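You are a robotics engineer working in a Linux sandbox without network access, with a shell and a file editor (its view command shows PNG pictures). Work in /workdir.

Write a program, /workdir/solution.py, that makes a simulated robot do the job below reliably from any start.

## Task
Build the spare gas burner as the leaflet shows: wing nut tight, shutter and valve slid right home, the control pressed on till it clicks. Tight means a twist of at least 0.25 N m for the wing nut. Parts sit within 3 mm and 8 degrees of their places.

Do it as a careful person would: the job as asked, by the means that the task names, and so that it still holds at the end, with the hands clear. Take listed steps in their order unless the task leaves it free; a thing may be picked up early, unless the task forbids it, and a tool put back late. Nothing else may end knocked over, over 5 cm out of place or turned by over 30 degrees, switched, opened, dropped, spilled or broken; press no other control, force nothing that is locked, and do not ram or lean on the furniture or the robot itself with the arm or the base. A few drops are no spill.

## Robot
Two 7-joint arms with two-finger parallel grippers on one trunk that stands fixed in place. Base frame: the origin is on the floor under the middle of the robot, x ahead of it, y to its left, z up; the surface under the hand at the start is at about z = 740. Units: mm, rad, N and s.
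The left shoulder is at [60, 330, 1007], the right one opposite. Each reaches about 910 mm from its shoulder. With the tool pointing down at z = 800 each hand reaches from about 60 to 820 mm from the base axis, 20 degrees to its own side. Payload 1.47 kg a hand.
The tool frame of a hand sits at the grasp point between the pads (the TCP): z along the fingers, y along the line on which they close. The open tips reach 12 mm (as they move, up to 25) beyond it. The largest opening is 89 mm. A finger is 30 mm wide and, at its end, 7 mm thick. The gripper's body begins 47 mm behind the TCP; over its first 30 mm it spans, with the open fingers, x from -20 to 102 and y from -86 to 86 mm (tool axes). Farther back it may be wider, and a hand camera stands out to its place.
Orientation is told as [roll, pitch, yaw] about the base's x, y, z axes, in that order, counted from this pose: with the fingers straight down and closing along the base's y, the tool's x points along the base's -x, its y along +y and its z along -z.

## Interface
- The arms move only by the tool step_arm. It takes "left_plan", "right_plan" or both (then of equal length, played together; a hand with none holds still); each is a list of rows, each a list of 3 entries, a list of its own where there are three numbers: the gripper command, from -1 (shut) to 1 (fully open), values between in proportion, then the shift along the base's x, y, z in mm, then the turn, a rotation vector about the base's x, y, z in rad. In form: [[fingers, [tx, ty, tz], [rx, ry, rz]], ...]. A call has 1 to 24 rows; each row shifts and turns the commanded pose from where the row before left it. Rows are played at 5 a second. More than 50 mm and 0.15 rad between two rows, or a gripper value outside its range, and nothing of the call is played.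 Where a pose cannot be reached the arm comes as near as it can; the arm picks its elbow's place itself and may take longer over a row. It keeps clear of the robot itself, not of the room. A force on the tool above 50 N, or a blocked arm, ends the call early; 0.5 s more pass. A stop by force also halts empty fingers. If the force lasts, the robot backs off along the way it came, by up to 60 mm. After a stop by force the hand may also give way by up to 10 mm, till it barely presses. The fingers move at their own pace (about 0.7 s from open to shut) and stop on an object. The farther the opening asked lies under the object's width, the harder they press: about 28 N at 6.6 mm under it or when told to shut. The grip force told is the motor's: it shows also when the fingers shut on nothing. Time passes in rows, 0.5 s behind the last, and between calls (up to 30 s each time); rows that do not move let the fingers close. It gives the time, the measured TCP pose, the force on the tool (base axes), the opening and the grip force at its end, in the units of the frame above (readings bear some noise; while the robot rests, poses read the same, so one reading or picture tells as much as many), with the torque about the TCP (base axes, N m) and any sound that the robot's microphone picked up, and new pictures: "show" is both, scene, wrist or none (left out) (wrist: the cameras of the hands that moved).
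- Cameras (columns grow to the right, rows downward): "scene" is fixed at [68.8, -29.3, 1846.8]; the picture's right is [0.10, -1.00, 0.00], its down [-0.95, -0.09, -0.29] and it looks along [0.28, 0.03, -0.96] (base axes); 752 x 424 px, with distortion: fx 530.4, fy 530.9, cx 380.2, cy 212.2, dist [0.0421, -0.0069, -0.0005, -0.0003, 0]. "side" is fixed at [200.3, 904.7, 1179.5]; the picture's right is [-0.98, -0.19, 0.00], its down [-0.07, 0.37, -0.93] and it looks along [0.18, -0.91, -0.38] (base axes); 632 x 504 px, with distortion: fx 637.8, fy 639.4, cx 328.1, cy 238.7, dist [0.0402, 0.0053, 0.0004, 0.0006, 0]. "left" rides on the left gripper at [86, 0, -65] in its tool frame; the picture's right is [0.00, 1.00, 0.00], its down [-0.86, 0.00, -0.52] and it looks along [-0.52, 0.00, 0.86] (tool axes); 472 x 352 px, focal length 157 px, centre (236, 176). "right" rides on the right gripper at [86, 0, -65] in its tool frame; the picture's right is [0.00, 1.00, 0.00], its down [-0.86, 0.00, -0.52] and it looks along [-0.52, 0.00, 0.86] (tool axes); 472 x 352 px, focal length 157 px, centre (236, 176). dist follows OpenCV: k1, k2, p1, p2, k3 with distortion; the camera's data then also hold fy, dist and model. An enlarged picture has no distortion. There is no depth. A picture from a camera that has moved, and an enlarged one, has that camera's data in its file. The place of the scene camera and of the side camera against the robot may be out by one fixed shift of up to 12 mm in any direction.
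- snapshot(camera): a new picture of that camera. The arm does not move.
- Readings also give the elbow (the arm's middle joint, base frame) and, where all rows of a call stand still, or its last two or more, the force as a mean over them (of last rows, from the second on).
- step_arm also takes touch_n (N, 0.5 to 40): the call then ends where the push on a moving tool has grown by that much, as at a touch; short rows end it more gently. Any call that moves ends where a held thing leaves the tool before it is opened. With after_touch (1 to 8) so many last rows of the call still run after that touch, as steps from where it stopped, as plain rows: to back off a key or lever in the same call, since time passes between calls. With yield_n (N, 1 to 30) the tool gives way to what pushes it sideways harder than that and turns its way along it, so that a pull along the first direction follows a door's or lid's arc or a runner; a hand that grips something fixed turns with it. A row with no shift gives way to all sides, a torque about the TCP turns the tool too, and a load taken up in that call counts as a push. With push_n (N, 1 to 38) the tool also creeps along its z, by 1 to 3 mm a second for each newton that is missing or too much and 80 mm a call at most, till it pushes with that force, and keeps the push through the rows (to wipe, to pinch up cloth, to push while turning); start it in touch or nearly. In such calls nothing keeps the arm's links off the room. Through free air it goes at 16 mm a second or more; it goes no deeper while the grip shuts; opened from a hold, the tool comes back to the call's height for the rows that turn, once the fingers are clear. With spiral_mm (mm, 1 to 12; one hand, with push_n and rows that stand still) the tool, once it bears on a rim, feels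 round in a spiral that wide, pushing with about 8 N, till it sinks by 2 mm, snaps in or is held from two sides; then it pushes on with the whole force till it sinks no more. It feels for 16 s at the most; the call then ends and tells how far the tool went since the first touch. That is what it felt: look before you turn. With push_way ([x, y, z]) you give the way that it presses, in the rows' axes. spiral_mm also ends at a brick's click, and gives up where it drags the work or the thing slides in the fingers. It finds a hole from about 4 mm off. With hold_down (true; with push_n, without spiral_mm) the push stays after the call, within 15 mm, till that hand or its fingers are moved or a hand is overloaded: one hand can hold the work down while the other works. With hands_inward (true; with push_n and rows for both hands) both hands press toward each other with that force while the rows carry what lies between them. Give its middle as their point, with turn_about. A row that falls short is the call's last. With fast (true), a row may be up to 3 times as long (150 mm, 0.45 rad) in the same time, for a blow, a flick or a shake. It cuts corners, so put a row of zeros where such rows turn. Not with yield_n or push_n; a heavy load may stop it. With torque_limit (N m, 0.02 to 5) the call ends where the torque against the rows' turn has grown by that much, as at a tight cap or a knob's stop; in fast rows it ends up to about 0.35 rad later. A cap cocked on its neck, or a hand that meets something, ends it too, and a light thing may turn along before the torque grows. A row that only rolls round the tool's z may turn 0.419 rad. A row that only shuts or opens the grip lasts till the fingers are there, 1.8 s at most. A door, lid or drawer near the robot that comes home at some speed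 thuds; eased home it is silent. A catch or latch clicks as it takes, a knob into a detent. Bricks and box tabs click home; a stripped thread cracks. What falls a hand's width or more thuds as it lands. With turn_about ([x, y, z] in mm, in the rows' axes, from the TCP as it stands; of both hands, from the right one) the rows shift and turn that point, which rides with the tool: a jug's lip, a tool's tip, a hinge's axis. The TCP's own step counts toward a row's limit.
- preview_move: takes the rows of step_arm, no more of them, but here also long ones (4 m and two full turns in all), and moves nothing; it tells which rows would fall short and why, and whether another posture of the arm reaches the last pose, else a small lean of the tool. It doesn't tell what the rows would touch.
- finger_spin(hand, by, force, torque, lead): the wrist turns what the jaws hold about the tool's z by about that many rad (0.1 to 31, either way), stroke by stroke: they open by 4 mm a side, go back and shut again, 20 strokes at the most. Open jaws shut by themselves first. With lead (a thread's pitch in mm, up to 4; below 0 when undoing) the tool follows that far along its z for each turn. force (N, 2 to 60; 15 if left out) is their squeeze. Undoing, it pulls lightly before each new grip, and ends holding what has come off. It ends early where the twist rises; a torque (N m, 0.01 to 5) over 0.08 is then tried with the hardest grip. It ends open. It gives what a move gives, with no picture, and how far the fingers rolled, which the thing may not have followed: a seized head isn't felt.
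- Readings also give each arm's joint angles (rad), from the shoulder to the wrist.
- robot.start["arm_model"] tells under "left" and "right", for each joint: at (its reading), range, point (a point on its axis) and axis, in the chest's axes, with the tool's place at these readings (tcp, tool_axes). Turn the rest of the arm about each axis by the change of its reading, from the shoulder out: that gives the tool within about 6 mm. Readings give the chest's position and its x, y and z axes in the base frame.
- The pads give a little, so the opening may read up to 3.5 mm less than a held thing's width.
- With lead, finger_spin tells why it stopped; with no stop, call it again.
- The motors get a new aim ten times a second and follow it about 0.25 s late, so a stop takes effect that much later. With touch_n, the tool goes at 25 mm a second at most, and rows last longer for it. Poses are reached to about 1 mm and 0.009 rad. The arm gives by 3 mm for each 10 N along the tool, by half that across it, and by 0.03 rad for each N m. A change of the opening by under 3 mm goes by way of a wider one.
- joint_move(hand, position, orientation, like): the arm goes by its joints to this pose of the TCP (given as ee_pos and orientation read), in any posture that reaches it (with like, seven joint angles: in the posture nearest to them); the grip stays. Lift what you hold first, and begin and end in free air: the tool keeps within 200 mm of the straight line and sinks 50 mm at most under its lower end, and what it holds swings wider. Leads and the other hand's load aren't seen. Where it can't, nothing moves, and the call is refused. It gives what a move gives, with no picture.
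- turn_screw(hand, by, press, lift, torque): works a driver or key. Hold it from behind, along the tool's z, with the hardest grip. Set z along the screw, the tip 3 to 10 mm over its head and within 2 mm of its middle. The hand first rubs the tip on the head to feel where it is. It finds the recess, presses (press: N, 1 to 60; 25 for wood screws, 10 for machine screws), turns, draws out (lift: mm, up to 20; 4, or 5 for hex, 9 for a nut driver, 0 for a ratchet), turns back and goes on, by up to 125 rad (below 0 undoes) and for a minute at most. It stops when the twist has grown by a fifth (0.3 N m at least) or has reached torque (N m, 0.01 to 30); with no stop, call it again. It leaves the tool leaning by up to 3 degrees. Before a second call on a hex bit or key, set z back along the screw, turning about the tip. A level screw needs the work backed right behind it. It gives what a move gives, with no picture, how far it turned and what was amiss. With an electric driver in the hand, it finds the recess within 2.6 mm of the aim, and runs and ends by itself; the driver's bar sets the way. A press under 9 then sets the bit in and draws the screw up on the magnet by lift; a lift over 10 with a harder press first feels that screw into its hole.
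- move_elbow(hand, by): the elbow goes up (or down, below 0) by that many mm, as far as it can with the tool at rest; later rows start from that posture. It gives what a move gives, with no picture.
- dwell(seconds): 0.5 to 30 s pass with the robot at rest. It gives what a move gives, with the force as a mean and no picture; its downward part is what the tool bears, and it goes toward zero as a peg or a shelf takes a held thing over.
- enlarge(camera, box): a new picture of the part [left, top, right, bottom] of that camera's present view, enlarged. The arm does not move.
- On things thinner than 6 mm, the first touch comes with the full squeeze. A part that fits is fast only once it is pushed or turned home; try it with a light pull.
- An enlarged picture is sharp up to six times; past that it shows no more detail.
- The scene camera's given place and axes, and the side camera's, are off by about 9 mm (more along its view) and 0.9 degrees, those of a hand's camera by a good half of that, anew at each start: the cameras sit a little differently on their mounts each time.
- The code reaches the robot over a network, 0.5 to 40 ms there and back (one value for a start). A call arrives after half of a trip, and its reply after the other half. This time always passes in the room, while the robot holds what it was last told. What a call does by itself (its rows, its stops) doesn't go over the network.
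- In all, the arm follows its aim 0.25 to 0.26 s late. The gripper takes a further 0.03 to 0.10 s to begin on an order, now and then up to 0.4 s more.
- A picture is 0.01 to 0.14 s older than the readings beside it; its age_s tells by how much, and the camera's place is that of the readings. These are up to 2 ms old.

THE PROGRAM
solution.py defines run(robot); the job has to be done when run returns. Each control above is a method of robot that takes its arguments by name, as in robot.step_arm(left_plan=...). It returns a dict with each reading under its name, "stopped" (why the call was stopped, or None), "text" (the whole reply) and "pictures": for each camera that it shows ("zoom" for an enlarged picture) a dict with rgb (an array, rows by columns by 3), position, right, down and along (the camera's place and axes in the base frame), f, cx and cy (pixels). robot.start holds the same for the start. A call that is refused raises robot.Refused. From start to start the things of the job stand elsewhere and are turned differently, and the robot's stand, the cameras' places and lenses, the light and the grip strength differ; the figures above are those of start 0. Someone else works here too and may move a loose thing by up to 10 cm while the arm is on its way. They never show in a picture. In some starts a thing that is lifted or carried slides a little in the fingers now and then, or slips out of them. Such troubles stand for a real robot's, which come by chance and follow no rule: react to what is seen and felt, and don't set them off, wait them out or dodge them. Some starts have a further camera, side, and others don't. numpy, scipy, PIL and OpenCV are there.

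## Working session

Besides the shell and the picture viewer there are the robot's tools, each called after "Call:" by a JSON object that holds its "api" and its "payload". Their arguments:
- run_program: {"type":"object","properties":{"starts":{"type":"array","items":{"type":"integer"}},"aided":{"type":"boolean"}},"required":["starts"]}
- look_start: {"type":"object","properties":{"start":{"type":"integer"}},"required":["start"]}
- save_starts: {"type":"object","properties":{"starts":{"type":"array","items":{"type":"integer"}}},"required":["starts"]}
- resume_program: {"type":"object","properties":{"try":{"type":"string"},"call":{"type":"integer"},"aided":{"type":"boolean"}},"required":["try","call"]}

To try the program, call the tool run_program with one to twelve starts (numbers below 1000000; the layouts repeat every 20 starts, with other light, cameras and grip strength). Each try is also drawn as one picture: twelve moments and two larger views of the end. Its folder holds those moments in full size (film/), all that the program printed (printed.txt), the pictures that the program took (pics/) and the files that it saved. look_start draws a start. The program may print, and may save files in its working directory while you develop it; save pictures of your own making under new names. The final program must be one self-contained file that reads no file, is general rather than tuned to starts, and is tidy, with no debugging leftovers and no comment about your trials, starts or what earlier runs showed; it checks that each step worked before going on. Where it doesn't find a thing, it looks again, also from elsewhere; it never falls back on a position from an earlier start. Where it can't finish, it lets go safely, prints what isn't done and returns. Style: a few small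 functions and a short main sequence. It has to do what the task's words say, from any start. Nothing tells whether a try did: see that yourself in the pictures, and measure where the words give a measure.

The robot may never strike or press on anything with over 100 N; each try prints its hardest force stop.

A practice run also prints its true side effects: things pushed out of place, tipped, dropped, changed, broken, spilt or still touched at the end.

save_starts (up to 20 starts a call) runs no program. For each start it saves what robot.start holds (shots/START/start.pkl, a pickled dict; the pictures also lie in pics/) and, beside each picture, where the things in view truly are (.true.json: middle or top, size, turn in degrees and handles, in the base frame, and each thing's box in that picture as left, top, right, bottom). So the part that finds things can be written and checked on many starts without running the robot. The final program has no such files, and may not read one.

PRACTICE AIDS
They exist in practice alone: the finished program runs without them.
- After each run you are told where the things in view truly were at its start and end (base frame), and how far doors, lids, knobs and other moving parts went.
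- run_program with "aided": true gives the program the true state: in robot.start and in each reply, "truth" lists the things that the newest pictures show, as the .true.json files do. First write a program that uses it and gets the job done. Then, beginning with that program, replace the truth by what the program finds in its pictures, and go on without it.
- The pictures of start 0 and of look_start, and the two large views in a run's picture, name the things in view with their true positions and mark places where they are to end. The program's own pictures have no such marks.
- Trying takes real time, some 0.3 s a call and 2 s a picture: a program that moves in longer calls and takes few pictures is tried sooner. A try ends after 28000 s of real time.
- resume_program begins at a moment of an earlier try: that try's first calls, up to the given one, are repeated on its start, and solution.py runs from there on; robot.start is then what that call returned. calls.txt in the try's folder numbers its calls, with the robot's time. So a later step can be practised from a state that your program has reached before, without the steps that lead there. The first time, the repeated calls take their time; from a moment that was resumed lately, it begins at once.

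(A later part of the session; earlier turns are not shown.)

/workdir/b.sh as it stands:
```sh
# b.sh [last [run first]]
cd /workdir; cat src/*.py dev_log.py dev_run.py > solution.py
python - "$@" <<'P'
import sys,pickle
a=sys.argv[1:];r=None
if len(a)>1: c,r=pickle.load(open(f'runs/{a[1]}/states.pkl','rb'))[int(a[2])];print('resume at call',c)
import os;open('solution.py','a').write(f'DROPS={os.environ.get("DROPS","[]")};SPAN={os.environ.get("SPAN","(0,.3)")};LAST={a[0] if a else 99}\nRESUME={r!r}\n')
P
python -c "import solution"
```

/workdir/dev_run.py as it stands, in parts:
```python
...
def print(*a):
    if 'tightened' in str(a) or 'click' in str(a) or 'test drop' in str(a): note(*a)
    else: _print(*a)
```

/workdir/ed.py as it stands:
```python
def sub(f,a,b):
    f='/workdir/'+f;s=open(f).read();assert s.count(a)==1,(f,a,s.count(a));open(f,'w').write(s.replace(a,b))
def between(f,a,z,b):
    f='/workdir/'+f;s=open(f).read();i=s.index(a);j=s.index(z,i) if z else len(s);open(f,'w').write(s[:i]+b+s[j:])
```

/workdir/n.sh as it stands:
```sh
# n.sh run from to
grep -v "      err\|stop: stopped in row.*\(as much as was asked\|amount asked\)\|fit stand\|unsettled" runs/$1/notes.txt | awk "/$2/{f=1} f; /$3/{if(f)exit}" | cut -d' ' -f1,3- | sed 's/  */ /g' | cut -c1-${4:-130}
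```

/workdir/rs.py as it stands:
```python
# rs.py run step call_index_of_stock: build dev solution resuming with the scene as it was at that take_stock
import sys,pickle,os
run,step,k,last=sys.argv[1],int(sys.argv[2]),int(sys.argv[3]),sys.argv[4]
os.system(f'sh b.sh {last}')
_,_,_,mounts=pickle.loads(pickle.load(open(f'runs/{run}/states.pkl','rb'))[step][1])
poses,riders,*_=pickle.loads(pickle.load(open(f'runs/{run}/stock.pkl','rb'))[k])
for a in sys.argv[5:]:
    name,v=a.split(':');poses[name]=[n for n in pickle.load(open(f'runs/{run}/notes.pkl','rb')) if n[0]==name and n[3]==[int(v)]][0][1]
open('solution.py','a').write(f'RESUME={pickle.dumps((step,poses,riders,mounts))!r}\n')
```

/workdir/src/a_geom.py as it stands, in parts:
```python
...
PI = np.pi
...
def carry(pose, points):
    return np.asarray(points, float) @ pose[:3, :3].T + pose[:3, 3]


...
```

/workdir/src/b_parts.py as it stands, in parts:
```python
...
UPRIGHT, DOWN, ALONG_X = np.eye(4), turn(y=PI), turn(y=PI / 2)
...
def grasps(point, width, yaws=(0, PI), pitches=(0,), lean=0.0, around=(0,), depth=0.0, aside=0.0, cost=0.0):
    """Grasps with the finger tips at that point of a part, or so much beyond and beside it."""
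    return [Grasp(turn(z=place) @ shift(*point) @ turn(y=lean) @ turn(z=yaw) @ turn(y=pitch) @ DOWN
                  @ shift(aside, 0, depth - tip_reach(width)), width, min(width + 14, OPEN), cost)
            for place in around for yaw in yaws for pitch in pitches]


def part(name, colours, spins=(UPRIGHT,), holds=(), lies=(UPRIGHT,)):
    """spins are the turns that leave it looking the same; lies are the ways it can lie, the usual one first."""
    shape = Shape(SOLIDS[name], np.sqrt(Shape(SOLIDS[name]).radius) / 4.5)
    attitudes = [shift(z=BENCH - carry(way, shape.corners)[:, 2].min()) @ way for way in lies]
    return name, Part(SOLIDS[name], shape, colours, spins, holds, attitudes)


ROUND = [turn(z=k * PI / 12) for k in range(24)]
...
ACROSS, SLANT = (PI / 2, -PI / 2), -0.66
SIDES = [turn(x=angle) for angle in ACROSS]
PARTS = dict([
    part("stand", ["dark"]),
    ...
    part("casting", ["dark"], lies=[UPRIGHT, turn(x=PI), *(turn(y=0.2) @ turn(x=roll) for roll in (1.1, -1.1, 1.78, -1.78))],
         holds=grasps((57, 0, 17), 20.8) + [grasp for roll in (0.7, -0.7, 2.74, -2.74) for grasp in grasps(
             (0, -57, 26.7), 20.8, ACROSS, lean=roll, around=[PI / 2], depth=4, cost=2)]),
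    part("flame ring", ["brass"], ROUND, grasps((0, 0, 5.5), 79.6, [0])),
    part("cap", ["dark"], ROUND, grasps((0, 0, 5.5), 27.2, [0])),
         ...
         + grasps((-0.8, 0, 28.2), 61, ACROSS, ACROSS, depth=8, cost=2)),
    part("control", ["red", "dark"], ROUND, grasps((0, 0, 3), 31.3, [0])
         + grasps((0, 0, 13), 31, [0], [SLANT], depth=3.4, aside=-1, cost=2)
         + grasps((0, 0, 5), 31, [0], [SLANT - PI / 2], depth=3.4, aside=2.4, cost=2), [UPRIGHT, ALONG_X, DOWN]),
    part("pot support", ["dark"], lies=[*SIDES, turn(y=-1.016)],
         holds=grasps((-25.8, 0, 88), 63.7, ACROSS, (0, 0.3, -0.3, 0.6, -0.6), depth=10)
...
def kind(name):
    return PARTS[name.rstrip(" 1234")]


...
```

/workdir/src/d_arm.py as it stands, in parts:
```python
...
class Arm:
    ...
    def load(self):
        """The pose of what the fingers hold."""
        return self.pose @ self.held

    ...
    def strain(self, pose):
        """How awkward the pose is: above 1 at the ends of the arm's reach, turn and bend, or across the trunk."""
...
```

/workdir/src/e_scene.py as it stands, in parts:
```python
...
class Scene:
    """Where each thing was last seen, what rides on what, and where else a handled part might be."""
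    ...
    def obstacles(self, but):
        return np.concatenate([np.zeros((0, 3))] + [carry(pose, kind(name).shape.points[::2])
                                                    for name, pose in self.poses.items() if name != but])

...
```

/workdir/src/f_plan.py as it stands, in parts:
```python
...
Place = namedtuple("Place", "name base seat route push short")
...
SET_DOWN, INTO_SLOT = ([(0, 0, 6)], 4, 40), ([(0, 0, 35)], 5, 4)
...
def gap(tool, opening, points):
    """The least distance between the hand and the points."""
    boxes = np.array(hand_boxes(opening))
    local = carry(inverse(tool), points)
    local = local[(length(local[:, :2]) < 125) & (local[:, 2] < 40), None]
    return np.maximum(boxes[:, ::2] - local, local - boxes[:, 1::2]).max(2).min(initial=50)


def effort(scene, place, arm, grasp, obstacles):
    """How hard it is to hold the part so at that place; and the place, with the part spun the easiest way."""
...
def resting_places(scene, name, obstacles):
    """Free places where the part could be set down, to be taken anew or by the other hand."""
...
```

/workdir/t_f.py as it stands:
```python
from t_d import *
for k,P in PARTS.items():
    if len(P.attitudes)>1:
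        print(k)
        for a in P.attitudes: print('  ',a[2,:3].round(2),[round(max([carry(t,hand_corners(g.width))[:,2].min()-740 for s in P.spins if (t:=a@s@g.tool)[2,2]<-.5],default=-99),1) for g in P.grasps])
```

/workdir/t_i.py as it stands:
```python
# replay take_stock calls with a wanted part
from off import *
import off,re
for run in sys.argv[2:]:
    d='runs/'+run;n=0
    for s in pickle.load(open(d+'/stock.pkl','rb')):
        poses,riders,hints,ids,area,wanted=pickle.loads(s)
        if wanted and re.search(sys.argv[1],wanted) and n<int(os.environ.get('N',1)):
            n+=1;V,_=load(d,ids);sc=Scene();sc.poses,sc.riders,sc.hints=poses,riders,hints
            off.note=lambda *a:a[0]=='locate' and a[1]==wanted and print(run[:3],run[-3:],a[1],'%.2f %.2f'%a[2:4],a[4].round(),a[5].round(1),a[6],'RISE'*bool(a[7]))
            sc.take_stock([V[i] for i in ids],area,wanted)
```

```bash
cd /workdir; grep -m4 " plan " runs/029_start166/notes.txt; cat > t_l.py <<'P'
from t_d import *
run='027_start166'
poses,riders,*_=pickle.loads(pickle.load(open(f'runs/{run}/stock.pkl','rb'))[2])
poses['casting']=[n for n in pickle.load(open(f'runs/{run}/notes.pkl','rb')) if n[0]=='casting' and n[3]==[26]][0][1]
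S=Scene();S.poses,S.riders=poses,riders;ob=S.obstacles('casting');P=kind('casting')
origin=Place('casting',None,poses['casting'],*SET_DOWN)
holds=list(itertools.product(arms,P.grasps))
print([round(effort(S,origin,*h,ob)[0],1) for h in holds])
print([(round(a.strain(origin.seat@g.tool),1),round(gap(origin.seat@g.tool,g.opening,ob),1)) for a,g in holds if (origin.seat@g.tool)[2,2]<-.5])
pl=resting_places(S,'casting',ob);C=np.array([[effort(S,p,*h,ob)[0] for h in holds] for p in pl]).reshape(-1,6,8,20)
print(C.min(2).round(1).min(0));print([carry(p.seat,P.shape.middle).round() for p in pl[::48]])
P
python t_l.py
```

```text
2 0.0 plan casting right 0 60.00 0.22 0.00 stand
2 0.0 plan casting right 0 60.00 0.22 0.00 stand
18 248.1 plan casting right 0 60.00 0.22 0.00 stand
18 248.1 plan casting right 0 60.00 0.22 0.00 stand
[60.0, 60.0, 60.0, 60.0, 60.0, 60.0, 3.5, 9.2, 1.2, 2.0, 60.0, 60.0, 60.0, 60.0, 60.0, 60.0, 18.3, 4.1, 1.5, 1.2]
[(2.5, 45.7), (7.1, 48.5), (0.2, 14.6), (1.0, 14.6), (17.3, 45.7), (3.1, 48.5), (0.5, 14.6), (0.2, 14.6)]
[[ 0.   0.   1.7  1.7  1.7  1.7 60.  60.  60.  60.   0.   0.   1.7  1.7  1.7  1.7 60.  60.  60.  60. ]
 [60.  60.  60.  60.  60.  60.   1.2  1.2  1.2  1.2 60.  60.  60.  60.  60.  60.   1.2  1.2  1.2  1.2]
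 [60.  60.   1.3  1.3 60.  60.  60.  60.  60.  60.  60.  60.   1.3  1.3 60.  60.  60.  60.  60.  60. ]
 [60.  60.  60.  60.   1.3  1.3 60.  60.  60.  60.  60.  60.  60.  60.   1.3  1.3 60.  60.  60.  60. ]
 [60.  60.  60.  60.  60.  60.   2.3  2.9 60.  60.  60.  60.  60.  60.  60.  60.   2.3  2.3 60.  60. ]
 [60.  60.  60.  60.  60.  60.  60.  60.   2.7  2.3 60.  60.  60.  60.  60.  60.  60.  60.   2.3  2.4]]
[array([305.,  15., 761.]), array([305.,  15., 761.]), array([515., 465., 761.]), array([ 515., -390.,  761.])]
```

```bash
cd /workdir; sed -i 's/(0.7, -0.7, 2.74, -2.74)/(0.87, -0.87, 2.72, -2.72)/' src/b_parts.py; python t_f.py | head -7; python t_l.py | tail -8; python rs.py 027_start166 1 2 2 casting:26; tail -n +68 o3.txt
```

```text
casting
   [0. 0. 1.] [17.0, 17.0, 10.8, 10.8, 10.8, 10.8, -99, -99, -99, -99]
   [ 0.  0. -1.] [-99, -99, -99, -99, -99, -99, 4.1, 4.1, 4.1, 4.1]
   [-0.2   0.87  0.44] [-99, -99, 18.0, 18.0, -99, -99, -99, -99, -99, -99]
   [-0.2  -0.87  0.44] [-99, -99, -99, -99, 18.0, 18.0, -99, -99, -99, -99]
   [-0.2   0.96 -0.2 ] [-99, -99, 7.2, 7.2, -99, -99, 4.4, 4.4, -99, -99]
   [-0.2  -0.96 -0.2 ] [-99, -99, -99, -99, 7.2, 7.2, -99, -99, 4.4, 4.4]
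[(2.7, 45.4), (6.4, 48.5), (0.2, 13.3), (1.0, 13.3), (20.9, 45.4), (3.9, 48.5), (0.5, 13.3), (0.3, 13.3)]
[[ 0.   0.   2.1  2.2  2.2  2.1 60.  60.  60.  60.   0.   0.   2.1  2.1  2.1  2.1 60.  60.  60.  60. ]
 [60.  60.  60.  60.  60.  60.   1.3  1.3  1.3  1.3 60.  60.  60.  60.  60.  60.   1.3  1.3  1.3  1.3]
 [60.  60.   1.1  1.1 60.  60.  60.  60.  60.  60.  60.  60.   1.1  1.1 60.  60.  60.  60.  60.  60. ]
 [60.  60.  60.  60.   1.1  1.1 60.  60.  60.  60.  60.  60.  60.  60.   1.1  1.1 60.  60.  60.  60. ]
 [60.  60.   2.5  2.2 60.  60.   2.3  2.9 60.  60.  60.  60.   2.2  2.2 60.  60.   2.3  2.3 60.  60. ]
 [60.  60.  60.  60.   2.2  2.8 60.  60.   2.6  2.3 60.  60.  60.  60.   2.2  2.2 60.  60.   2.3  2.3]]
[array([305.,  15., 761.]), array([305.,  15., 761.]), array([515., 465., 761.]), array([ 515., -390.,  761.])]
025 178 27 casting 0.71 0.81 [418. 104. 788.] [0.5 0.1 0.9] | 0.75 0.81 [418. 104. 788.] [0.5 0.1 0.9]
025 178 55 flame ring 0.70 0.25 [546. 122. 821.] [-0.2 -0.3  0.9] | 0.51 0.17 [ 698. -121.  774.] [0.1 0.3 0.9]
025 166 15 drip pan 0.97 0.89 [ 524. -253.  747.] [-0.  0.  1.] | 0.67 0.89 [ 524. -253.  747.] [-0.  0.  1.]
025 166 27 casting 0.76 0.74 [394. -34. 760.] [ 0.  0. -1.] | 0.69 0.34 [510. -34. 772.] [-0.1  1.  -0.2]
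025 166 50 flame ring 0.97 0.85 [ 668. -225.  748.] [-0.  0.  1.] | 0.77 0.85 [ 668. -225.  748.] [-0.  0.  1.]
025 166 62 cap 0.81 0.76 [ 701. -418.  746.] [-0.  0.  1.] | 0.60 0.76 [ 701. -418.  746.] [-0.  0.  1.]
025 166 97 wind shield 0.91 0.80 [623. 174. 770.] [0. 0. 1.] | 0.60 0.80 [623. 174. 770.] [0. 0. 1.]
025 160 15 drip pan 0.97 0.91 [ 339. -394.  747.] [-0. -0.  1.] | 0.75 0.91 [ 339. -394.  747.] [-0. -0.  1.]
025 160 29 casting 0.78 0.74 [364.  66. 768.] [-0.2  0.9  0.4] | 0.66 0.74 [364.  66. 768.] [-0.2  0.9  0.4]
025 163 15 drip pan 0.92 0.88 [ 452. -262.  763.] [0.  0.3 1. ] | 0.69 0.88 [ 452. -262.  763.] [0.  0.3 1. ]
025 163 27 casting 0.81 0.72 [448.  -4. 767.] [-0.2  0.9  0.5] | 0.70 0.35 [494.  26. 771.] [ 0.  -1.  -0.1]
```

Call:
{"api": "resume_program", "payload": {"try": "027_start166", "call": 155, "aided": true}}

```text
start 166: the program ran to its end; ended at 517 s after 183 calls; force stops 0; side effects: none; picture: runs/030_start166/film.png
truly, at the start (base frame, mm): burner stand middle [584.0, -54.0, 798.0], turned -88.0 degrees; drip pan middle [498.0, -359.0, 747.0], turned -97.0 degrees; burner casting middle [415.0, 8.0, 760.0], turned -88.0 degrees; flame ring middle [686.0, -270.0, 749.0], turned 94.0 degrees; burner cap middle [719.0, -468.0, 747.0], turned 8.0 degrees; wind shield middle [660.0, 276.0, 770.0], turned -17.0 degrees; gas valve middle [426.0, -193.0, 769.0], turned -55.0 degrees; air shutter middle [450.0, -120.0, 761.0], turned 0.0 degrees; pot support middle [438.0, 292.0, 793.0], turned -175.0 degrees; pot support middle [442.0, 248.0, 793.0], turned -175.0 degrees; pot support middle [445.0, 204.0, 793.0], turned -175.0 degrees; pot support middle [449.0, 161.0, 793.0], turned -175.0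 degrees; wing nut middle [730.0, -173.0, 749.0], turned 63.0 degrees; gas control middle [388.0, -270.0, 749.0], turned 92.0 degrees; support holder middle [435.0, 226.0, 760.0], turned -85.0 degrees; shutter rest middle [450.0, -120.0, 745.0], turned -90.0 degrees
truly, at the end (base frame, mm): burner stand middle [584.0, -54.0, 798.0], turned -88.0 degrees; drip pan middle [582.0, -2.0, 787.0], turned -110.0 degrees; burner casting middle [584.0, -52.0, 803.0], turned -88.0 degrees; flame ring middle [686.0, -270.0, 749.0], turned 94.0 degrees; burner cap middle [719.0, -468.0, 747.0], turned 8.0 degrees; wind shield middle [660.0, 276.0, 770.0], turned -17.0 degrees; gas valve middle [426.0, -193.0, 769.0], turned -55.0 degrees; air shutter middle [420.0, -138.0, 762.0], turned 21.0 degrees; pot support middle [438.0, 292.0, 793.0], turned -175.0 degrees; pot support middle [442.0, 248.0, 793.0], turned -175.0 degrees; pot support middle [445.0, 204.0, 793.0], turned -175.0 degrees; pot support middle [449.0, 161.0, 793.0], turned -175.0 degrees; wing nut middle [730.0, -173.0, 749.0], turned 63.0 degrees; gas control middle [388.0, -270.0, 749.0], turned 92.0 degrees; support holder middle [435.0, 226.0, 760.0], turned -85.0 degrees
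casting: the right hand met something
casting: the fingers met something
calls 183 real 248 cpu 87
```

```bash
cd /workdir; sh n.sh 030_start166 plan "XXX" 190
```

```text
2 plan casting right 0 60.00 0.22 0.00 stand
2 plan casting right 9 1.25 2.30 12.52 None
7 fit casting [0] 0.73 [368.1 9.2 780.2] moved [1.1 0.8 -0.0 | -0.0 0.0 -1.1]
13 grip 20.70 [0.2 0.5 -0.3] [0.602, 0.443, 0.07, 2.018, 0.075, 1.012, -1.267] -1.27
18 carried 20.70 [0.8 -1.2 -5.9] [0.187, 0.407, 0.096, 2.232, -1.169, 1.131, 1.269] 1.08
19 fit casting [1] 0.70 [563.0 -369.1 803.5] moved [0.1 0.3 0.6 | 0.4 0.1 -0.0]
22 after [-0.7 0.2 -0.5 | -0.2 0.2 -0.1] [0.4 0.2 -3.8] True
23 fit casting [2] 0.71 [562.4 -369.9 785.7] moved [-0.0 0.0 0.0 | -0.0 -0.0 0.0]
23 fit casting [2] 0.71 [562.4 -369.8 785.8] moved [-0.1 0.1 0.1 | 0.1 -0.1 0.1]
26 SETBACK casting the right hand met something
42 fit valve [5, 4] 0.57 [425.4 -192.3 740.0] moved [-0.2 2.6 0.0 | -0.0 -0.0 1.6]
42 fit control [5, 6] 0.70 [386.6 -269.3 740.0] moved [-1.0 1.7 0.0 | 0.0 0.0 -4.0]
42 locate casting 0.76 0.72 [516.6 -384.6 768.4] [-0.2 -1.0 0.0] 4 0
42 plan casting right 0 60.00 0.22 0.00 stand
42 plan casting right 5 1.75 2.08 4.22 None
46 fit casting [8] 0.68 [562.8 -361.3 777.9] moved [-0.4 0.3 0.0 | -0.0 0.0 -0.1]
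53 grip 20.60 [-0.4 0.0 0.0] [-0.068, 0.452, -0.405, 2.135, 0.998, 1.112, -1.281] -1.04
57 carried 20.60 [0.6 0.8 -4.8] [0.878, 0.518, -0.663, 2.189, -0.693, 0.911, 0.782] 0.80
58 fit casting [9] 0.83 [563.0 -390.1 756.4] moved [-0.1 0.6 -0.1 | 0.9 0.3 -0.2]
64 after [-0.7 0.3 0.3 | 0.2 -0.1 0.2] [-0.9 0.6 -3.7] True
65 fit casting [10] 0.78 [564.3 -390.3 739.6] moved [-0.0 -0.0 -0.0 | 0.0 0.0 -0.0]
65 fit casting [10] 0.79 [564.4 -390.1 739.7] moved [0.1 0.2 0.0 | 0.4 -0.0 -0.0]
69 fit casting [11, 12] 0.84 [564.2 -390.3 739.6] moved [-0.1 0.0 -0.0 | 0.3 -0.0 -0.0]
69 fit casting [11, 12] 0.84 [564.1 -390.3 739.6] moved [-0.2 0.0 -0.1 | 0.3 0.0 -0.0]
126 fit wind shield [14, 15, 13] 0.61 [661.0 278.4 740.0] moved [0.3 -0.3 0.0 | 0.0 0.0 0.2]
126 fit holder [14, 15, 13] 0.56 [416.4 224.2 740.0] moved [0.3 -0.3 0.0 | -0.0 -0.0 -0.5]
126 fit flame ring [17, 18] 0.72 [686.0 -270.0 740.0] moved [-0.4 0.5 0.0 | -0.0 -0.0 -1.2]
126 fit cap [16, 17] 0.74 [719.0 -468.4 740.0] moved [-0.6 -0.1 -0.0 | 0.0 0.0 -0.5]
126 fit valve [17, 18] 0.53 [425.4 -194.5 740.0] moved [-0.1 -2.2 0.0 | 0.0 0.0 -1.3]
126 fit control [17, 18] 0.60 [387.2 -270.8 740.0] moved [0.6 -1.5 0.0 | -0.0 -0.0 5.6]
126 fit wing nut [18, 17] 0.41 [730.2 -173.5 740.0] moved [-0.4 0.1 0.0 | 0.0 0.0 1.2]
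126 fit shutter rest [18, 17] 0.54 [418.1 -131.1 740.0] moved [-2.4 6.5 0.0 | 0.0 0.0 0.4]
126 fit casting [17, 16, 18] 0.65 [564.0 -391.4 739.6] moved [-0.1 -1.1 0.0 | 0.0 0.0 -0.0]
126 plan casting right 0 0.00 0.22 0.00 stand
130 fit casting [19] 0.91 [564.0 -391.1 739.6] moved [0.1 0.3 0.0 | -0.0 -0.0 0.0]
137 SETBACK casting the fingers met something
153 fit control [22, 21] 0.67 [386.4 -268.9 740.0] moved [-0.8 1.9 0.0 | 0.0 -0.0 -1.3]
153 locate casting 0.90 0.79 [463.4 -401.2 760.3] [-0.0 -0.0 1.0] 20 0
153 plan casting right 0 0.70 0.92 0.00 stand
157 fit casting [24] 0.88 [512.4 -400.9 739.9] moved [0.2 -0.2 0.0 | -0.0 0.0 -0.1]
162 grip 20.80 [0.0 1.0 0.5] [-0.44, 0.136, 0.251, 2.505, -0.058, 0.499, -0.15] -0.20
166 carried 20.80 [0.2 0.5 -5.0] [-0.049, 0.552, 0.661, 1.611, -0.372, 1.108, -0.895] -1.12
167 fit casting [25] 0.82 [582.3 -2.6 857.1] moved [0.2 0.2 -0.2 | -0.4 -0.2 -0.0]
173 after [0.4 -0.2 -0.2 | 0.1 -0.1 -0.3] [-0.6 -0.5 -4.4] True
174 fit casting [27] 0.76 [582.3 -2.9 783.2] moved [-0.0 0.0 0.0 | 0.0 -0.0 0.0]
174 fit casting [27] 0.77 [582.3 -2.9 783.3] moved [0.0 0.0 0.1 | 0.0 -0.1 0.0]
179 fit casting [28, 30] 0.79 [582.3 -2.9 783.3] moved [0.0 -0.0 0.1 | 0.1 0.2 0.1]
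179 fit casting [28, 30] 0.79 [582.5 -3.0 783.3] moved [0.2 -0.0 0.0 | 0.1 -0.2 0.1]
179 seated casting [0.1 0.3 0.3] 0.38
```

```bash
cd /workdir; python - <<'P'
from ed import *
sub('src/b_parts.py','''def part(name, colours,''','''def turnovers(width, height):
    """Slanted grasps by which a round part is stood on its edge or laid flat, either way up."""
    return (grasps((0, 0, 13), width, [0], [SLANT], depth=3.4, aside=-1, cost=2)
            + grasps((0, 0, height - 13), width, [0], [SLANT - PI / 2], depth=3.4, aside=2.4, cost=2))


def part(name, colours,''')
between('src/b_parts.py','    part("control"','    part("pot support"','''    part("control", ["red", "dark"], ROUND, grasps((0, 0, 3), 31.3, [0]) + turnovers(31, 18), [UPRIGHT, ALONG_X, DOWN]),
''')
sub('src/b_parts.py','grasps((0, 0, 5.5), 79.6, [0])),','grasps((0, 0, 5.5), 79.6, [0]) + turnovers(79.6, 17), [UPRIGHT, ALONG_X, DOWN]),')
P
python t_f.py | grep -A3 -E "ring|control"; N=1 python t_i.py ring 025_start178 025_start167 025_start166 024_start217; DROPS="['flame ring','cap','wind shield']" SPAN="(0.35,.85)" sh b.sh 6
```

```text
flame ring
   [0. 0. 1.] [5.5, -3.4, -99]
   [-1.  0.  0.] [-99, 25.2, 21.5]
   [-0.  0. -1.] [-99, -99, 1.1]
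--
control
   [0. 0. 1.] [3.0, 1.7, -99]
   [-1.  0.  0.] [-99, 0.9, 2.2]
   [-0.  0. -1.] [-99, -99, 1.1]
025 178 flame ring 0.62 0.64 [606. -10. 781.] [-1.  0.  0.] 55 
025 178 flame ring 0.70 0.26 [546. 122. 821.] [-0.2 -0.3  0.9] 55 RISE
025 167 flame ring 0.97 0.86 [ 624. -299.  748.] [ 0. -0.  1.] 39 
025 166 flame ring 0.97 0.85 [ 668. -225.  748.] [-0.  0.  1.] 50 
024 217 flame ring 0.98 0.84 [ 645. -198.  748.] [-0.  0.  1.] 29 
```

```bash
cd /workdir; python - <<'P'
from ed import *
sub('src/b_parts.py','def turnovers(width, height):','def turnovers(width, height, slant):')
sub('src/b_parts.py','width, [0], [SLANT], depth=3.4','width, [0], [slant], depth=3.4')
sub('src/b_parts.py','width, [0], [SLANT - PI / 2]','width, [0], [slant - PI / 2]')
sub('src/b_parts.py','turnovers(31, 18), [UPRIGHT, ALONG_X, DOWN]','turnovers(31, 18, SLANT), ANY_WAY_UP')
sub('src/b_parts.py','turnovers(79.6, 17), [UPRIGHT, ALONG_X, DOWN]','turnovers(79.6, 17, -0.62), ANY_WAY_UP')
sub('src/b_parts.py','PARTS = dict([','ANY_WAY_UP = [UPRIGHT, ALONG_X, DOWN]\nPARTS = dict([')
P
python t_f.py | grep -A3 -E "ring|control"; DROPS="['flame ring','cap','wind shield']" SPAN="(0.35,.85)" sh b.sh 6
```

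```text
flame ring
   [0. 0. 1.] [5.5, 1.3, -99]
   [-1.  0.  0.] [-99, 25.0, 26.3]
   [-0.  0. -1.] [-99, -99, 0.9]
--
control
   [0. 0. 1.] [3.0, 1.7, -99]
   [-1.  0.  0.] [-99, 0.9, 2.2]
   [-0.  0. -1.] [-99, -99, 1.1]
```

Call:
{"api": "run_program", "payload": {"starts": [40,41,43,45,47,49,52,54,57,58], "aided": true}}

```text
start 40: the program ran to its end; ended at 2030 s after 1480 calls; force stops 0; side effects: none; picture: runs/031_start40/film.png
truly, at the start (base frame, mm): burner stand middle [488.0, 68.0, 798.0], turned -97.0 degrees; drip pan middle [333.0, -416.0, 747.0], turned 153.0 degrees; burner casting middle [298.0, 102.0, 760.0], turned -90.0 degrees; flame ring middle [521.0, -183.0, 749.0], turned 145.0 degrees; burner cap middle [516.0, -307.0, 747.0], turned -3.0 degrees; wind shield middle [462.0, 398.0, 770.0], turned 168.0 degrees; gas valve middle [311.0, -124.0, 769.0], turned -59.0 degrees; air shutter middle [307.0, -47.0, 761.0], turned -16.0 degrees; pot support middle [312.0, 394.0, 793.0], turned 174.0 degrees; pot support middle [307.0, 350.0, 793.0], turned 174.0 degrees; pot support middle [302.0, 306.0, 793.0], turned 174.0 degrees; pot support middle [297.0, 262.0, 793.0], turned 174.0 degrees; wing nut middle [375.0, -119.0, 749.0], turned -12.0 degrees; gas control middle [265.0, -294.0, 749.0], turned 161.0 degrees; shutter rest middle [307.0, -47.0, 745.0], turned -106.0 degrees; support holder middle [296.0, 329.0, 760.0], turned -96.0 degrees
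truly, at the end (base frame, mm): burner stand middle [488.0, 68.0, 798.0], turned -97.0 degrees; drip pan middle [495.0, 119.0, 787.0], turned 175.0 degrees; burner casting middle [488.0, 70.0, 803.0], turned -97.0 degrees; flame ring middle [494.0, 119.0, 824.0], turned -153.0 degrees; burner cap middle [494.0, 119.0, 840.0], turned 158.0 degrees; wind shield middle [513.0, 351.0, 770.0], turned 162.0 degrees; gas valve middle [311.0, -124.0, 769.0], turned -59.0 degrees; air shutter middle [307.0, -47.0, 761.0], turned -16.0 degrees; pot support middle [312.0, 394.0, 793.0], turned 174.0 degrees; pot support middle [307.0, 350.0, 793.0], turned 174.0 degrees; pot support middle [302.0, 306.0, 793.0], turned 174.0 degrees; pot support middle [297.0, 262.0, 793.0], turned 174.0 degrees; wing nut middle [494.0, 119.0, 856.0], turned 25.0 degrees; gas control middle [265.0, -294.0, 749.0], turned 161.0 degrees; support holder middle [296.0, 329.0, 760.0], turned -96.0 degrees
cap: it slipped out of the fingers
cap: it slipped out of the fingers
wind shield: the fingers did not close on it as they should
wind shield: it does not go in
wind shield: it slipped out of the fingers
wind shield: it slipped out of the fingers
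wind shield: it does not go in
wind shield: it does not go in
wind shield: it does not go in
wind shield: it does not go in
wind shield: it does not go in
wind shield: it does not go in
wind shield: it does not go in
FAILED the wind shield could not be put in
calls 1480 real 1939 cpu 367

start 41: the program ran to its end; ended at 1009 s after 643 calls; force stops 0; side effects: none; picture: runs/031_start41/film.png
truly, at the start (base frame, mm): burner stand middle [623.0, -32.0, 798.0], turned -87.0 degrees; drip pan middle [492.0, -460.0, 747.0], turned -73.0 degrees; burner casting middle [425.0, 7.0, 760.0], turned -90.0 degrees; flame ring middle [606.0, -239.0, 749.0], turned 0.0 degrees; burner cap middle [647.0, -459.0, 747.0], turned -143.0 degrees; wind shield middle [739.0, 269.0, 770.0], turned -35.0 degrees; gas valve middle [468.0, -219.0, 769.0], turned 60.0 degrees; air shutter middle [454.0, -139.0, 761.0], turned 6.0 degrees; pot support middle [469.0, 315.0, 793.0], turned -166.0 degrees; pot support middle [480.0, 272.0, 793.0], turned -166.0 degrees; pot support middle [491.0, 230.0, 793.0], turned -166.0 degrees; pot support middle [502.0, 187.0, 793.0], turned -166.0 degrees; wing nut middle [672.0, -362.0, 749.0], turned -158.0 degrees; gas control middle [412.0, -295.0, 749.0], turned -65.0 degrees; support holder middle [477.0, 249.0, 760.0], turned -76.0 degrees; shutter rest middle [454.0, -139.0, 745.0], turned -84.0 degrees
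truly, at the end (base frame, mm): burner stand middle [623.0, -32.0, 798.0], turned -87.0 degrees; drip pan middle [621.0, 18.0, 787.0], turned -72.0 degrees; burner casting middle [623.0, -30.0, 803.0], turned -87.0 degrees; flame ring middle [595.0, -64.0, 808.0], turned -5.0 degrees; burner cap middle [647.0, -459.0, 747.0], turned -143.0 degrees; wind shield middle [739.0, 269.0, 770.0], turned -35.0 degrees; gas valve middle [468.0, -219.0, 769.0], turned 60.0 degrees; air shutter middle [454.0, -139.0, 761.0], turned 6.0 degrees; pot support middle [469.0, 315.0, 793.0], turned -166.0 degrees; pot support middle [480.0, 272.0, 793.0], turned -166.0 degrees; pot support middle [491.0, 230.0, 793.0], turned -166.0 degrees; pot support middle [502.0, 187.0, 793.0], turned -166.0 degrees; wing nut middle [672.0, -362.0, 749.0], turned -158.0 degrees; gas control middle [412.0, -295.0, 749.0], turned -65.0 degrees; support holder middle [477.0, 249.0, 760.0], turned -76.0 degrees
flame ring: the fingers did not close on it as they should
flame ring: it is not where it was seen before
flame ring: no hand can take it as it lies
flame ring: it is not where it was seen before
flame ring: it is not where it was seen before
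flame ring: no hand can take it as it lies
flame ring: it is not where it was seen before
flame ring: it is not where it was seen before
flame ring: no hand can take it as it lies
flame ring: it is not where it was seen before
flame ring: it is not where it was seen before
FAILED the flame ring could not be put in
calls 643 real 1252 cpu 322

start 43: the program ran to its end; ended at 1194 s after 869 calls; force stops 0; side effects: none; picture: runs/031_start43/film.png
truly, at the start (base frame, mm): burner stand middle [572.0, -30.0, 798.0], turned -83.0 degrees; drip pan middle [398.0, -365.0, 747.0], turned -86.0 degrees; burner casting middle [391.0, 97.0, 760.0], turned -89.0 degrees; flame ring middle [576.0, -269.0, 749.0], turned 3.0 degrees; burner cap middle [568.0, -403.0, 747.0], turned 82.0 degrees; wind shield middle [614.0, 371.0, 770.0], turned 29.0 degrees; gas valve middle [430.0, -159.0, 769.0], turned -80.0 degrees; air shutter middle [367.0, -43.0, 761.0], turned 9.0 degrees; pot support middle [433.0, 403.0, 793.0], turned 163.0 degrees; pot support middle [420.0, 361.0, 793.0], turned 163.0 degrees; pot support middle [408.0, 319.0, 793.0], turned 163.0 degrees; pot support middle [395.0, 277.0, 793.0], turned 163.0 degrees; wing nut middle [444.0, -256.0, 749.0], turned -167.0 degrees; gas control middle [369.0, -203.0, 749.0], turned -107.0 degrees; shutter rest middle [367.0, -43.0, 745.0], turned -81.0 degrees; support holder middle [406.0, 343.0, 760.0], turned -107.0 degrees
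truly, at the end (base frame, mm): burner stand middle [572.0, -30.0, 798.0], turned -83.0 degrees; drip pan middle [567.0, 20.0, 787.0], turned -115.0 degrees; burner casting middle [572.0, -27.0, 803.0], turned -83.0 degrees; flame ring middle [567.0, 21.0, 825.0], turned 39.0 degrees; burner cap middle [456.0, -113.0, 747.0], turned -9.0 degrees; wind shield middle [614.0, 371.0, 770.0], turned 29.0 degrees; gas valve middle [422.0, -160.0, 769.0], turned -59.0 degrees; air shutter middle [356.0, -38.0, 762.0], turned -175.0 degrees; pot support middle [433.0, 403.0, 793.0], turned 163.0 degrees; pot support middle [420.0, 361.0, 793.0], turned 163.0 degrees; pot support middle [408.0, 319.0, 793.0], turned 163.0 degrees; pot support middle [395.0, 277.0, 793.0], turned 163.0 degrees; wing nut middle [444.0, -256.0, 749.0], turned -167.0 degrees; gas control middle [369.0, -203.0, 749.0], turned -107.0 degrees; support holder middle [406.0, 343.0, 760.0], turned -107.0 degrees
cap: the fingers did not close on it as they should
cap: it is not where it was seen before
cap: the fingers did not close on it as they should
cap: it is not where it was seen before
cap: it is not where it was seen before
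cap: it is not where it was seen before
cap: the fingers did not close on it as they should
cap: it is not where it was seen before
cap: the fingers did not close on it as they should
cap: it is not where it was seen before
cap: the fingers did not close on it as they should
FAILED the cap could not be put in
calls 869 real 1252 cpu 225

start 45: the program ran to its end; ended at 813 s after 555 calls; force stops 0; side effects: none; picture: runs/031_start45/film.png
truly, at the start (base frame, mm): burner stand middle [474.0, 3.0, 798.0], turned -86.0 degrees; drip pan middle [339.0, -344.0, 747.0], turned 1.0 degrees; burner casting middle [308.0, 75.0, 760.0], turned -91.0 degrees; flame ring middle [547.0, -257.0, 749.0], turned 3.0 degrees; burner cap middle [478.0, -399.0, 747.0], turned 171.0 degrees; wind shield middle [537.0, 381.0, 770.0], turned -105.0 degrees; gas valve middle [356.0, -203.0, 769.0], turned -102.0 degrees; air shutter middle [313.0, -99.0, 761.0], turned -33.0 degrees; pot support middle [295.0, 366.0, 793.0], turned -159.0 degrees; pot support middle [311.0, 325.0, 793.0], turned -159.0 degrees; pot support middle [327.0, 284.0, 793.0], turned -159.0 degrees; pot support middle [342.0, 243.0, 793.0], turned -159.0 degrees; wing nut middle [468.0, -195.0, 749.0], turned 151.0 degrees; gas control middle [276.0, -237.0, 749.0], turned -111.0 degrees; shutter rest middle [313.0, -99.0, 745.0], turned -123.0 degrees; support holder middle [311.0, 301.0, 760.0], turned -69.0 degrees
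truly, at the end (base frame, mm): burner stand middle [474.0, 3.0, 798.0], turned -86.0 degrees; drip pan middle [470.0, 53.0, 787.0], turned 19.0 degrees; burner casting middle [473.0, 6.0, 803.0], turned -86.0 degrees; flame ring middle [470.0, 53.0, 824.0], turned -61.0 degrees; burner cap middle [470.0, 54.0, 840.0], turned -122.0 degrees; wind shield middle [469.0, 55.0, 810.0], turned -86.0 degrees; gas valve middle [356.0, -203.0, 769.0], turned -102.0 degrees; air shutter middle [313.0, -99.0, 761.0], turned -33.0 degrees; pot support middle [295.0, 366.0, 793.0], turned -159.0 degrees; pot support middle [311.0, 325.0, 793.0], turned -159.0 degrees; pot support middle [327.0, 284.0, 793.0], turned -159.0 degrees; pot support middle [342.0, 243.0, 793.0], turned -159.0 degrees; wing nut middle [470.0, 54.0, 856.0], turned 48.0 degrees; gas control middle [276.0, -237.0, 749.0], turned -111.0 degrees; support holder middle [311.0, 301.0, 760.0], turned -69.0 degrees
wing nut: the fingers did not close on it as they should
calls 555 real 1093 cpu 170

start 47: the program ran to its end; ended at 897 s after 710 calls; force stops 0; side effects: none; picture: runs/031_start47/film.png
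truly, at the start (base frame, mm): burner stand middle [553.0, -89.0, 798.0], turned -86.0 degrees; drip pan middle [418.0, -505.0, 747.0], turned -81.0 degrees; burner casting middle [339.0, 58.0, 760.0], turned 62.0 degrees; flame ring middle [648.0, -367.0, 749.0], turned -161.0 degrees; burner cap middle [525.0, -341.0, 747.0], turned 123.0 degrees; wind shield middle [556.0, 303.0, 770.0], turned -112.0 degrees; gas valve middle [406.0, -210.0, 769.0], turned 77.0 degrees; air shutter middle [336.0, -168.0, 761.0], turned -22.0 degrees; pot support middle [382.0, 331.0, 793.0], turned 173.0 degrees; pot support middle [377.0, 287.0, 793.0], turned 173.0 degrees; pot support middle [372.0, 244.0, 793.0], turned 173.0 degrees; pot support middle [367.0, 200.0, 793.0], turned 173.0 degrees; wing nut middle [397.0, -356.0, 749.0], turned -102.0 degrees; gas control middle [400.0, -281.0, 749.0], turned -33.0 degrees; shutter rest middle [336.0, -168.0, 745.0], turned -112.0 degrees; support holder middle [366.0, 267.0, 760.0], turned -97.0 degrees
truly, at the end (base frame, mm): burner stand middle [553.0, -89.0, 798.0], turned -86.0 degrees; drip pan middle [548.0, -39.0, 787.0], turned -69.0 degrees; burner casting middle [552.0, -86.0, 803.0], turned -85.0 degrees; flame ring middle [548.0, -37.0, 824.0], turned -57.0 degrees; burner cap middle [549.0, -38.0, 840.0], turned -146.0 degrees; wind shield middle [556.0, 140.0, 815.0], turned -162.0 degrees; gas valve middle [406.0, -210.0, 769.0], turned 77.0 degrees; air shutter middle [336.0, -168.0, 761.0], turned -22.0 degrees; pot support middle [382.0, 331.0, 793.0], turned 173.0 degrees; pot support middle [377.0, 287.0, 793.0], turned 173.0 degrees; pot support middle [372.0, 244.0, 793.0], turned 173.0 degrees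; pot support middle [367.0, 200.0, 793.0], turned 173.0 degrees; wing nut middle [549.0, -38.0, 856.0], turned -111.0 degrees; gas control middle [400.0, -281.0, 749.0], turned -33.0 degrees; support holder middle [366.0, 267.0, 760.0], turned -97.0 degrees
flame ring: it slipped out of the fingers
FAILED the wind shield is not to be seen
calls 710 real 1161 cpu 181

start 49: the program ran to its end; ended at 869 s after 677 calls; force stops 0; side effects: none; picture: runs/031_start49/film.png
truly, at the start (base frame, mm): burner stand middle [503.0, 31.0, 798.0], turned -86.0 degrees; drip pan middle [337.0, -300.0, 747.0], turned 72.0 degrees; burner casting middle [260.0, 170.0, 760.0], turned -106.0 degrees; flame ring middle [508.0, -182.0, 749.0], turned -84.0 degrees; burner cap middle [533.0, -303.0, 747.0], turned 75.0 degrees; wind shield middle [576.0, 328.0, 770.0], turned -19.0 degrees; gas valve middle [295.0, -91.0, 769.0], turned 38.0 degrees; air shutter middle [289.0, 39.0, 761.0], turned -2.0 degrees; pot support middle [291.0, 437.0, 793.0], turned -159.0 degrees; pot support middle [306.0, 396.0, 793.0], turned -159.0 degrees; pot support middle [322.0, 354.0, 793.0], turned -159.0 degrees; pot support middle [338.0, 313.0, 793.0], turned -159.0 degrees; wing nut middle [346.0, -173.0, 749.0], turned -81.0 degrees; gas control middle [278.0, -180.0, 749.0], turned -25.0 degrees; shutter rest middle [289.0, 39.0, 745.0], turned -92.0 degrees; leaflet middle [743.0, -2.0, 873.0], turned -87.0 degrees
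truly, at the end (base frame, mm): burner stand middle [503.0, 31.0, 798.0], turned -86.0 degrees; drip pan middle [500.0, 82.0, 787.0], turned 76.0 degrees; burner casting middle [503.0, 34.0, 803.0], turned -86.0 degrees; flame ring middle [499.0, 82.0, 825.0], turned -34.0 degrees; burner cap middle [556.0, -92.0, 772.0], turned 115.0 degrees; wind shield middle [576.0, 328.0, 770.0], turned -19.0 degrees; gas valve middle [295.0, -91.0, 769.0], turned 38.0 degrees; air shutter middle [289.0, 39.0, 761.0], turned -2.0 degrees; pot support middle [291.0, 437.0, 793.0], turned -159.0 degrees; pot support middle [306.0, 396.0, 793.0], turned -159.0 degrees; pot support middle [322.0, 354.0, 793.0], turned -159.0 degrees; pot support middle [338.0, 313.0, 793.0], turned -159.0 degrees; wing nut middle [346.0, -173.0, 749.0], turned -81.0 degrees; gas control middle [278.0, -180.0, 749.0], turned -25.0 degrees; support holder middle [306.0, 372.0, 760.0], turned -69.0 degrees
cap: the fingers met something
cap: the fingers met something
cap: no hand can take it as it lies
cap: no hand can take it as it lies
cap: no hand can take it as it lies
cap: no hand can take it as it lies
cap: no hand can take it as it lies
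cap: no hand can take it as it lies
cap: no hand can take it as it lies
cap: no hand can take it as it lies
cap: no hand can take it as it lies
FAILED the cap could not be put in
calls 677 real 1046 cpu 184

start 52: the program ran to its end; ended at 940 s after 726 calls; force stops 0; side effects: none; picture: runs/031_start52/film.png
truly, at the start (base frame, mm): burner stand middle [508.0, -53.0, 798.0], turned -85.0 degrees; drip pan middle [336.0, -483.0, 747.0], turned -94.0 degrees; burner casting middle [317.0, -26.0, 760.0], turned -84.0 degrees; flame ring middle [476.0, -308.0, 749.0], turned -124.0 degrees; burner cap middle [550.0, -529.0, 747.0], turned -147.0 degrees; wind shield middle [490.0, 280.0, 770.0], turned 69.0 degrees; gas valve middle [333.0, -282.0, 769.0], turned -86.0 degrees; air shutter middle [325.0, -163.0, 761.0], turned -12.0 degrees; pot support middle [332.0, 246.0, 793.0], turned 171.0 degrees; pot support middle [325.0, 202.0, 793.0], turned 171.0 degrees; pot support middle [318.0, 159.0, 793.0], turned 171.0 degrees; pot support middle [311.0, 115.0, 793.0], turned 171.0 degrees; wing nut middle [394.0, -329.0, 749.0], turned 85.0 degrees; gas control middle [289.0, -361.0, 749.0], turned -63.0 degrees; support holder middle [313.0, 182.0, 760.0], turned -99.0 degrees; leaflet middle [757.0, -2.0, 873.0], turned -93.0 degrees
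truly, at the end (base frame, mm): burner stand middle [508.0, -53.0, 798.0], turned -85.0 degrees; drip pan middle [503.0, -2.0, 787.0], turned -25.0 degrees; burner casting middle [508.0, -51.0, 803.0], turned -85.0 degrees; flame ring middle [503.0, -3.0, 824.0], turned -44.0 degrees; burner cap middle [504.0, -3.0, 840.0], turned -107.0 degrees; wind shield middle [466.0, 83.0, 814.0], turned 172.0 degrees; gas valve middle [332.0, -287.0, 769.0], turned -78.0 degrees; air shutter middle [304.0, -153.0, 762.0], turned 152.0 degrees; pot support middle [332.0, 246.0, 793.0], turned 171.0 degrees; pot support middle [325.0, 202.0, 793.0], turned 171.0 degrees; pot support middle [318.0, 159.0, 793.0], turned 171.0 degrees; pot support middle [311.0, 115.0, 793.0], turned 171.0 degrees; wing nut middle [503.0, -2.0, 856.0], turned 59.0 degrees; gas control middle [289.0, -361.0, 749.0], turned -63.0 degrees
FAILED the wind shield is not to be seen
calls 726 real 1220 cpu 212

start 54: the program ran to its end; ended at 890 s after 644 calls; force stops 0; side effects: none; picture: runs/031_start54/film.png
truly, at the start (base frame, mm): burner stand middle [502.0, 40.0, 798.0], turned -88.0 degrees; drip pan middle [291.0, -339.0, 747.0], turned -93.0 degrees; burner casting middle [320.0, 120.0, 760.0], turned -72.0 degrees; flame ring middle [489.0, -207.0, 749.0], turned 174.0 degrees; burner cap middle [465.0, -409.0, 747.0], turned 111.0 degrees; wind shield middle [476.0, 324.0, 770.0], turned 178.0 degrees; gas valve middle [381.0, -217.0, 769.0], turned 139.0 degrees; air shutter middle [303.0, -108.0, 761.0], turned 7.0 degrees; pot support middle [343.0, 427.0, 793.0], turned 180.0 degrees; pot support middle [343.0, 383.0, 793.0], turned 180.0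 degrees; pot support middle [343.0, 339.0, 793.0], turned 180.0 degrees; pot support middle [343.0, 295.0, 793.0], turned 180.0 degrees; wing nut middle [419.0, -300.0, 749.0], turned 110.0 degrees; gas control middle [364.0, -123.0, 749.0], turned -72.0 degrees; shutter rest middle [303.0, -108.0, 745.0], turned -83.0 degrees; support holder middle [334.0, 361.0, 760.0], turned -90.0 degrees
truly, at the end (base frame, mm): burner stand middle [502.0, 40.0, 798.0], turned -88.0 degrees; drip pan middle [499.0, 90.0, 787.0], turned -121.0 degrees; burner casting middle [502.0, 42.0, 803.0], turned -88.0 degrees; flame ring middle [501.0, 90.0, 824.0], turned -22.0 degrees; burner cap middle [501.0, 90.0, 840.0], turned 152.0 degrees; wind shield middle [499.0, 90.0, 810.0], turned -87.0 degrees; gas valve middle [381.0, -217.0, 769.0], turned 139.0 degrees; air shutter middle [303.0, -108.0, 761.0], turned 7.0 degrees; pot support middle [343.0, 427.0, 793.0], turned 180.0 degrees; pot support middle [343.0, 383.0, 793.0], turned 180.0 degrees; pot support middle [343.0, 339.0, 793.0], turned 180.0 degrees; pot support middle [343.0, 295.0, 793.0], turned 180.0 degrees; wing nut middle [500.0, 90.0, 856.0], turned -140.0 degrees; gas control middle [364.0, -123.0, 749.0], turned -72.0 degrees; support holder middle [334.0, 361.0, 760.0], turned -90.0 degrees
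calls 644 real 1119 cpu 155

start 57: the program ran to its end; ended at 1068 s after 789 calls; force stops 0; side effects: none; picture: runs/031_start57/film.png
truly, at the start (base frame, mm): burner stand middle [543.0, 12.0, 798.0], turned -83.0 degrees; drip pan middle [416.0, -484.0, 747.0], turned -13.0 degrees; burner casting middle [329.0, 136.0, 760.0], turned -92.0 degrees; flame ring middle [665.0, -260.0, 749.0], turned 172.0 degrees; burner cap middle [588.0, -447.0, 747.0], turned 18.0 degrees; wind shield middle [574.0, 297.0, 770.0], turned -45.0 degrees; gas valve middle [511.0, -200.0, 769.0], turned -102.0 degrees; air shutter middle [396.0, -134.0, 761.0], turned 0.0 degrees; pot support middle [361.0, 395.0, 793.0], turned -170.0 degrees; pot support middle [368.0, 352.0, 793.0], turned -170.0 degrees; pot support middle [375.0, 308.0, 793.0], turned -170.0 degrees; pot support middle [383.0, 265.0, 793.0], turned -170.0 degrees; wing nut middle [584.0, -234.0, 749.0], turned 85.0 degrees; gas control middle [416.0, -348.0, 749.0], turned -2.0 degrees; shutter rest middle [396.0, -134.0, 745.0], turned -90.0 degrees; support holder middle [363.0, 329.0, 760.0], turned -80.0 degrees
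truly, at the end (base frame, mm): burner stand middle [543.0, 12.0, 798.0], turned -83.0 degrees; drip pan middle [536.0, 63.0, 787.0], turned 118.0 degrees; burner casting middle [543.0, 14.0, 803.0], turned -83.0 degrees; flame ring middle [536.0, 62.0, 824.0], turned -64.0 degrees; burner cap middle [537.0, 62.0, 840.0], turned 138.0 degrees; wind shield middle [551.0, 173.0, 812.0], turned -66.0 degrees; gas valve middle [508.0, -202.0, 769.0], turned -101.0 degrees; air shutter middle [396.0, -134.0, 761.0], turned 0.0 degrees; pot support middle [361.0, 395.0, 793.0], turned -170.0 degrees; pot support middle [368.0, 352.0, 793.0], turned -170.0 degrees; pot support middle [375.0, 308.0, 793.0], turned -170.0 degrees; pot support middle [383.0, 265.0, 793.0], turned -170.0 degrees; wing nut middle [536.0, 62.0, 856.0], turned -126.0 degrees; gas control middle [416.0, -348.0, 749.0], turned -2.0 degrees; support holder middle [363.0, 329.0, 760.0], turned -80.0 degrees
drip pan: the fingers did not close on it as they should
FAILED the wind shield is not to be seen
calls 789 real 1248 cpu 197

start 58: the program ran to its end; ended at 1176 s after 808 calls; force stops 0; side effects: none; picture: runs/031_start58/film.png
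truly, at the start (base frame, mm): burner stand middle [542.0, 68.0, 798.0], turned -96.0 degrees; drip pan middle [381.0, -287.0, 747.0], turned -74.0 degrees; burner casting middle [361.0, 148.0, 760.0], turned 78.0 degrees; flame ring middle [598.0, -188.0, 749.0], turned -79.0 degrees; burner cap middle [588.0, -336.0, 747.0], turned 99.0 degrees; wind shield middle [628.0, 460.0, 770.0], turned 35.0 degrees; gas valve middle [347.0, -90.0, 769.0], turned 0.0 degrees; air shutter middle [370.0, -22.0, 761.0], turned -17.0 degrees; pot support middle [360.0, 450.0, 793.0], turned -175.0 degrees; pot support middle [364.0, 406.0, 793.0], turned -175.0 degrees; pot support middle [368.0, 363.0, 793.0], turned -175.0 degrees; pot support middle [372.0, 319.0, 793.0], turned -175.0 degrees; wing nut middle [486.0, -155.0, 749.0], turned -21.0 degrees; gas control middle [408.0, -146.0, 749.0], turned 104.0 degrees; shutter rest middle [370.0, -22.0, 745.0], turned -107.0 degrees; support holder middle [357.0, 384.0, 760.0], turned -85.0 degrees
truly, at the end (base frame, mm): burner stand middle [542.0, 68.0, 798.0], turned -96.0 degrees; drip pan middle [548.0, 119.0, 787.0], turned 55.0 degrees; burner casting middle [542.0, 71.0, 803.0], turned -96.0 degrees; flame ring middle [547.0, 119.0, 824.0], turned -12.0 degrees; burner cap middle [548.0, 119.0, 840.0], turned 150.0 degrees; wind shield middle [548.0, 120.0, 810.0], turned -96.0 degrees; gas valve middle [347.0, -90.0, 769.0], turned 0.0 degrees; air shutter middle [370.0, -22.0, 761.0], turned -17.0 degrees; pot support middle [360.0, 450.0, 793.0], turned -175.0 degrees; pot support middle [364.0, 406.0, 793.0], turned -175.0 degrees; pot support middle [368.0, 363.0, 793.0], turned -175.0 degrees; pot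 support middle [372.0, 319.0, 793.0], turned -175.0 degrees; wing nut middle [547.0, 119.0, 856.0], turned -142.0 degrees; gas control middle [405.0, -147.0, 749.0], turned 103.0 degrees; support holder middle [357.0, 384.0, 760.0], turned -85.0 degrees
casting: the fingers met something
flame ring: it slipped out of the fingers
flame ring: it slipped out of the fingers
wind shield: it slipped out of the fingers
calls 808 real 1314 cpu 219
```

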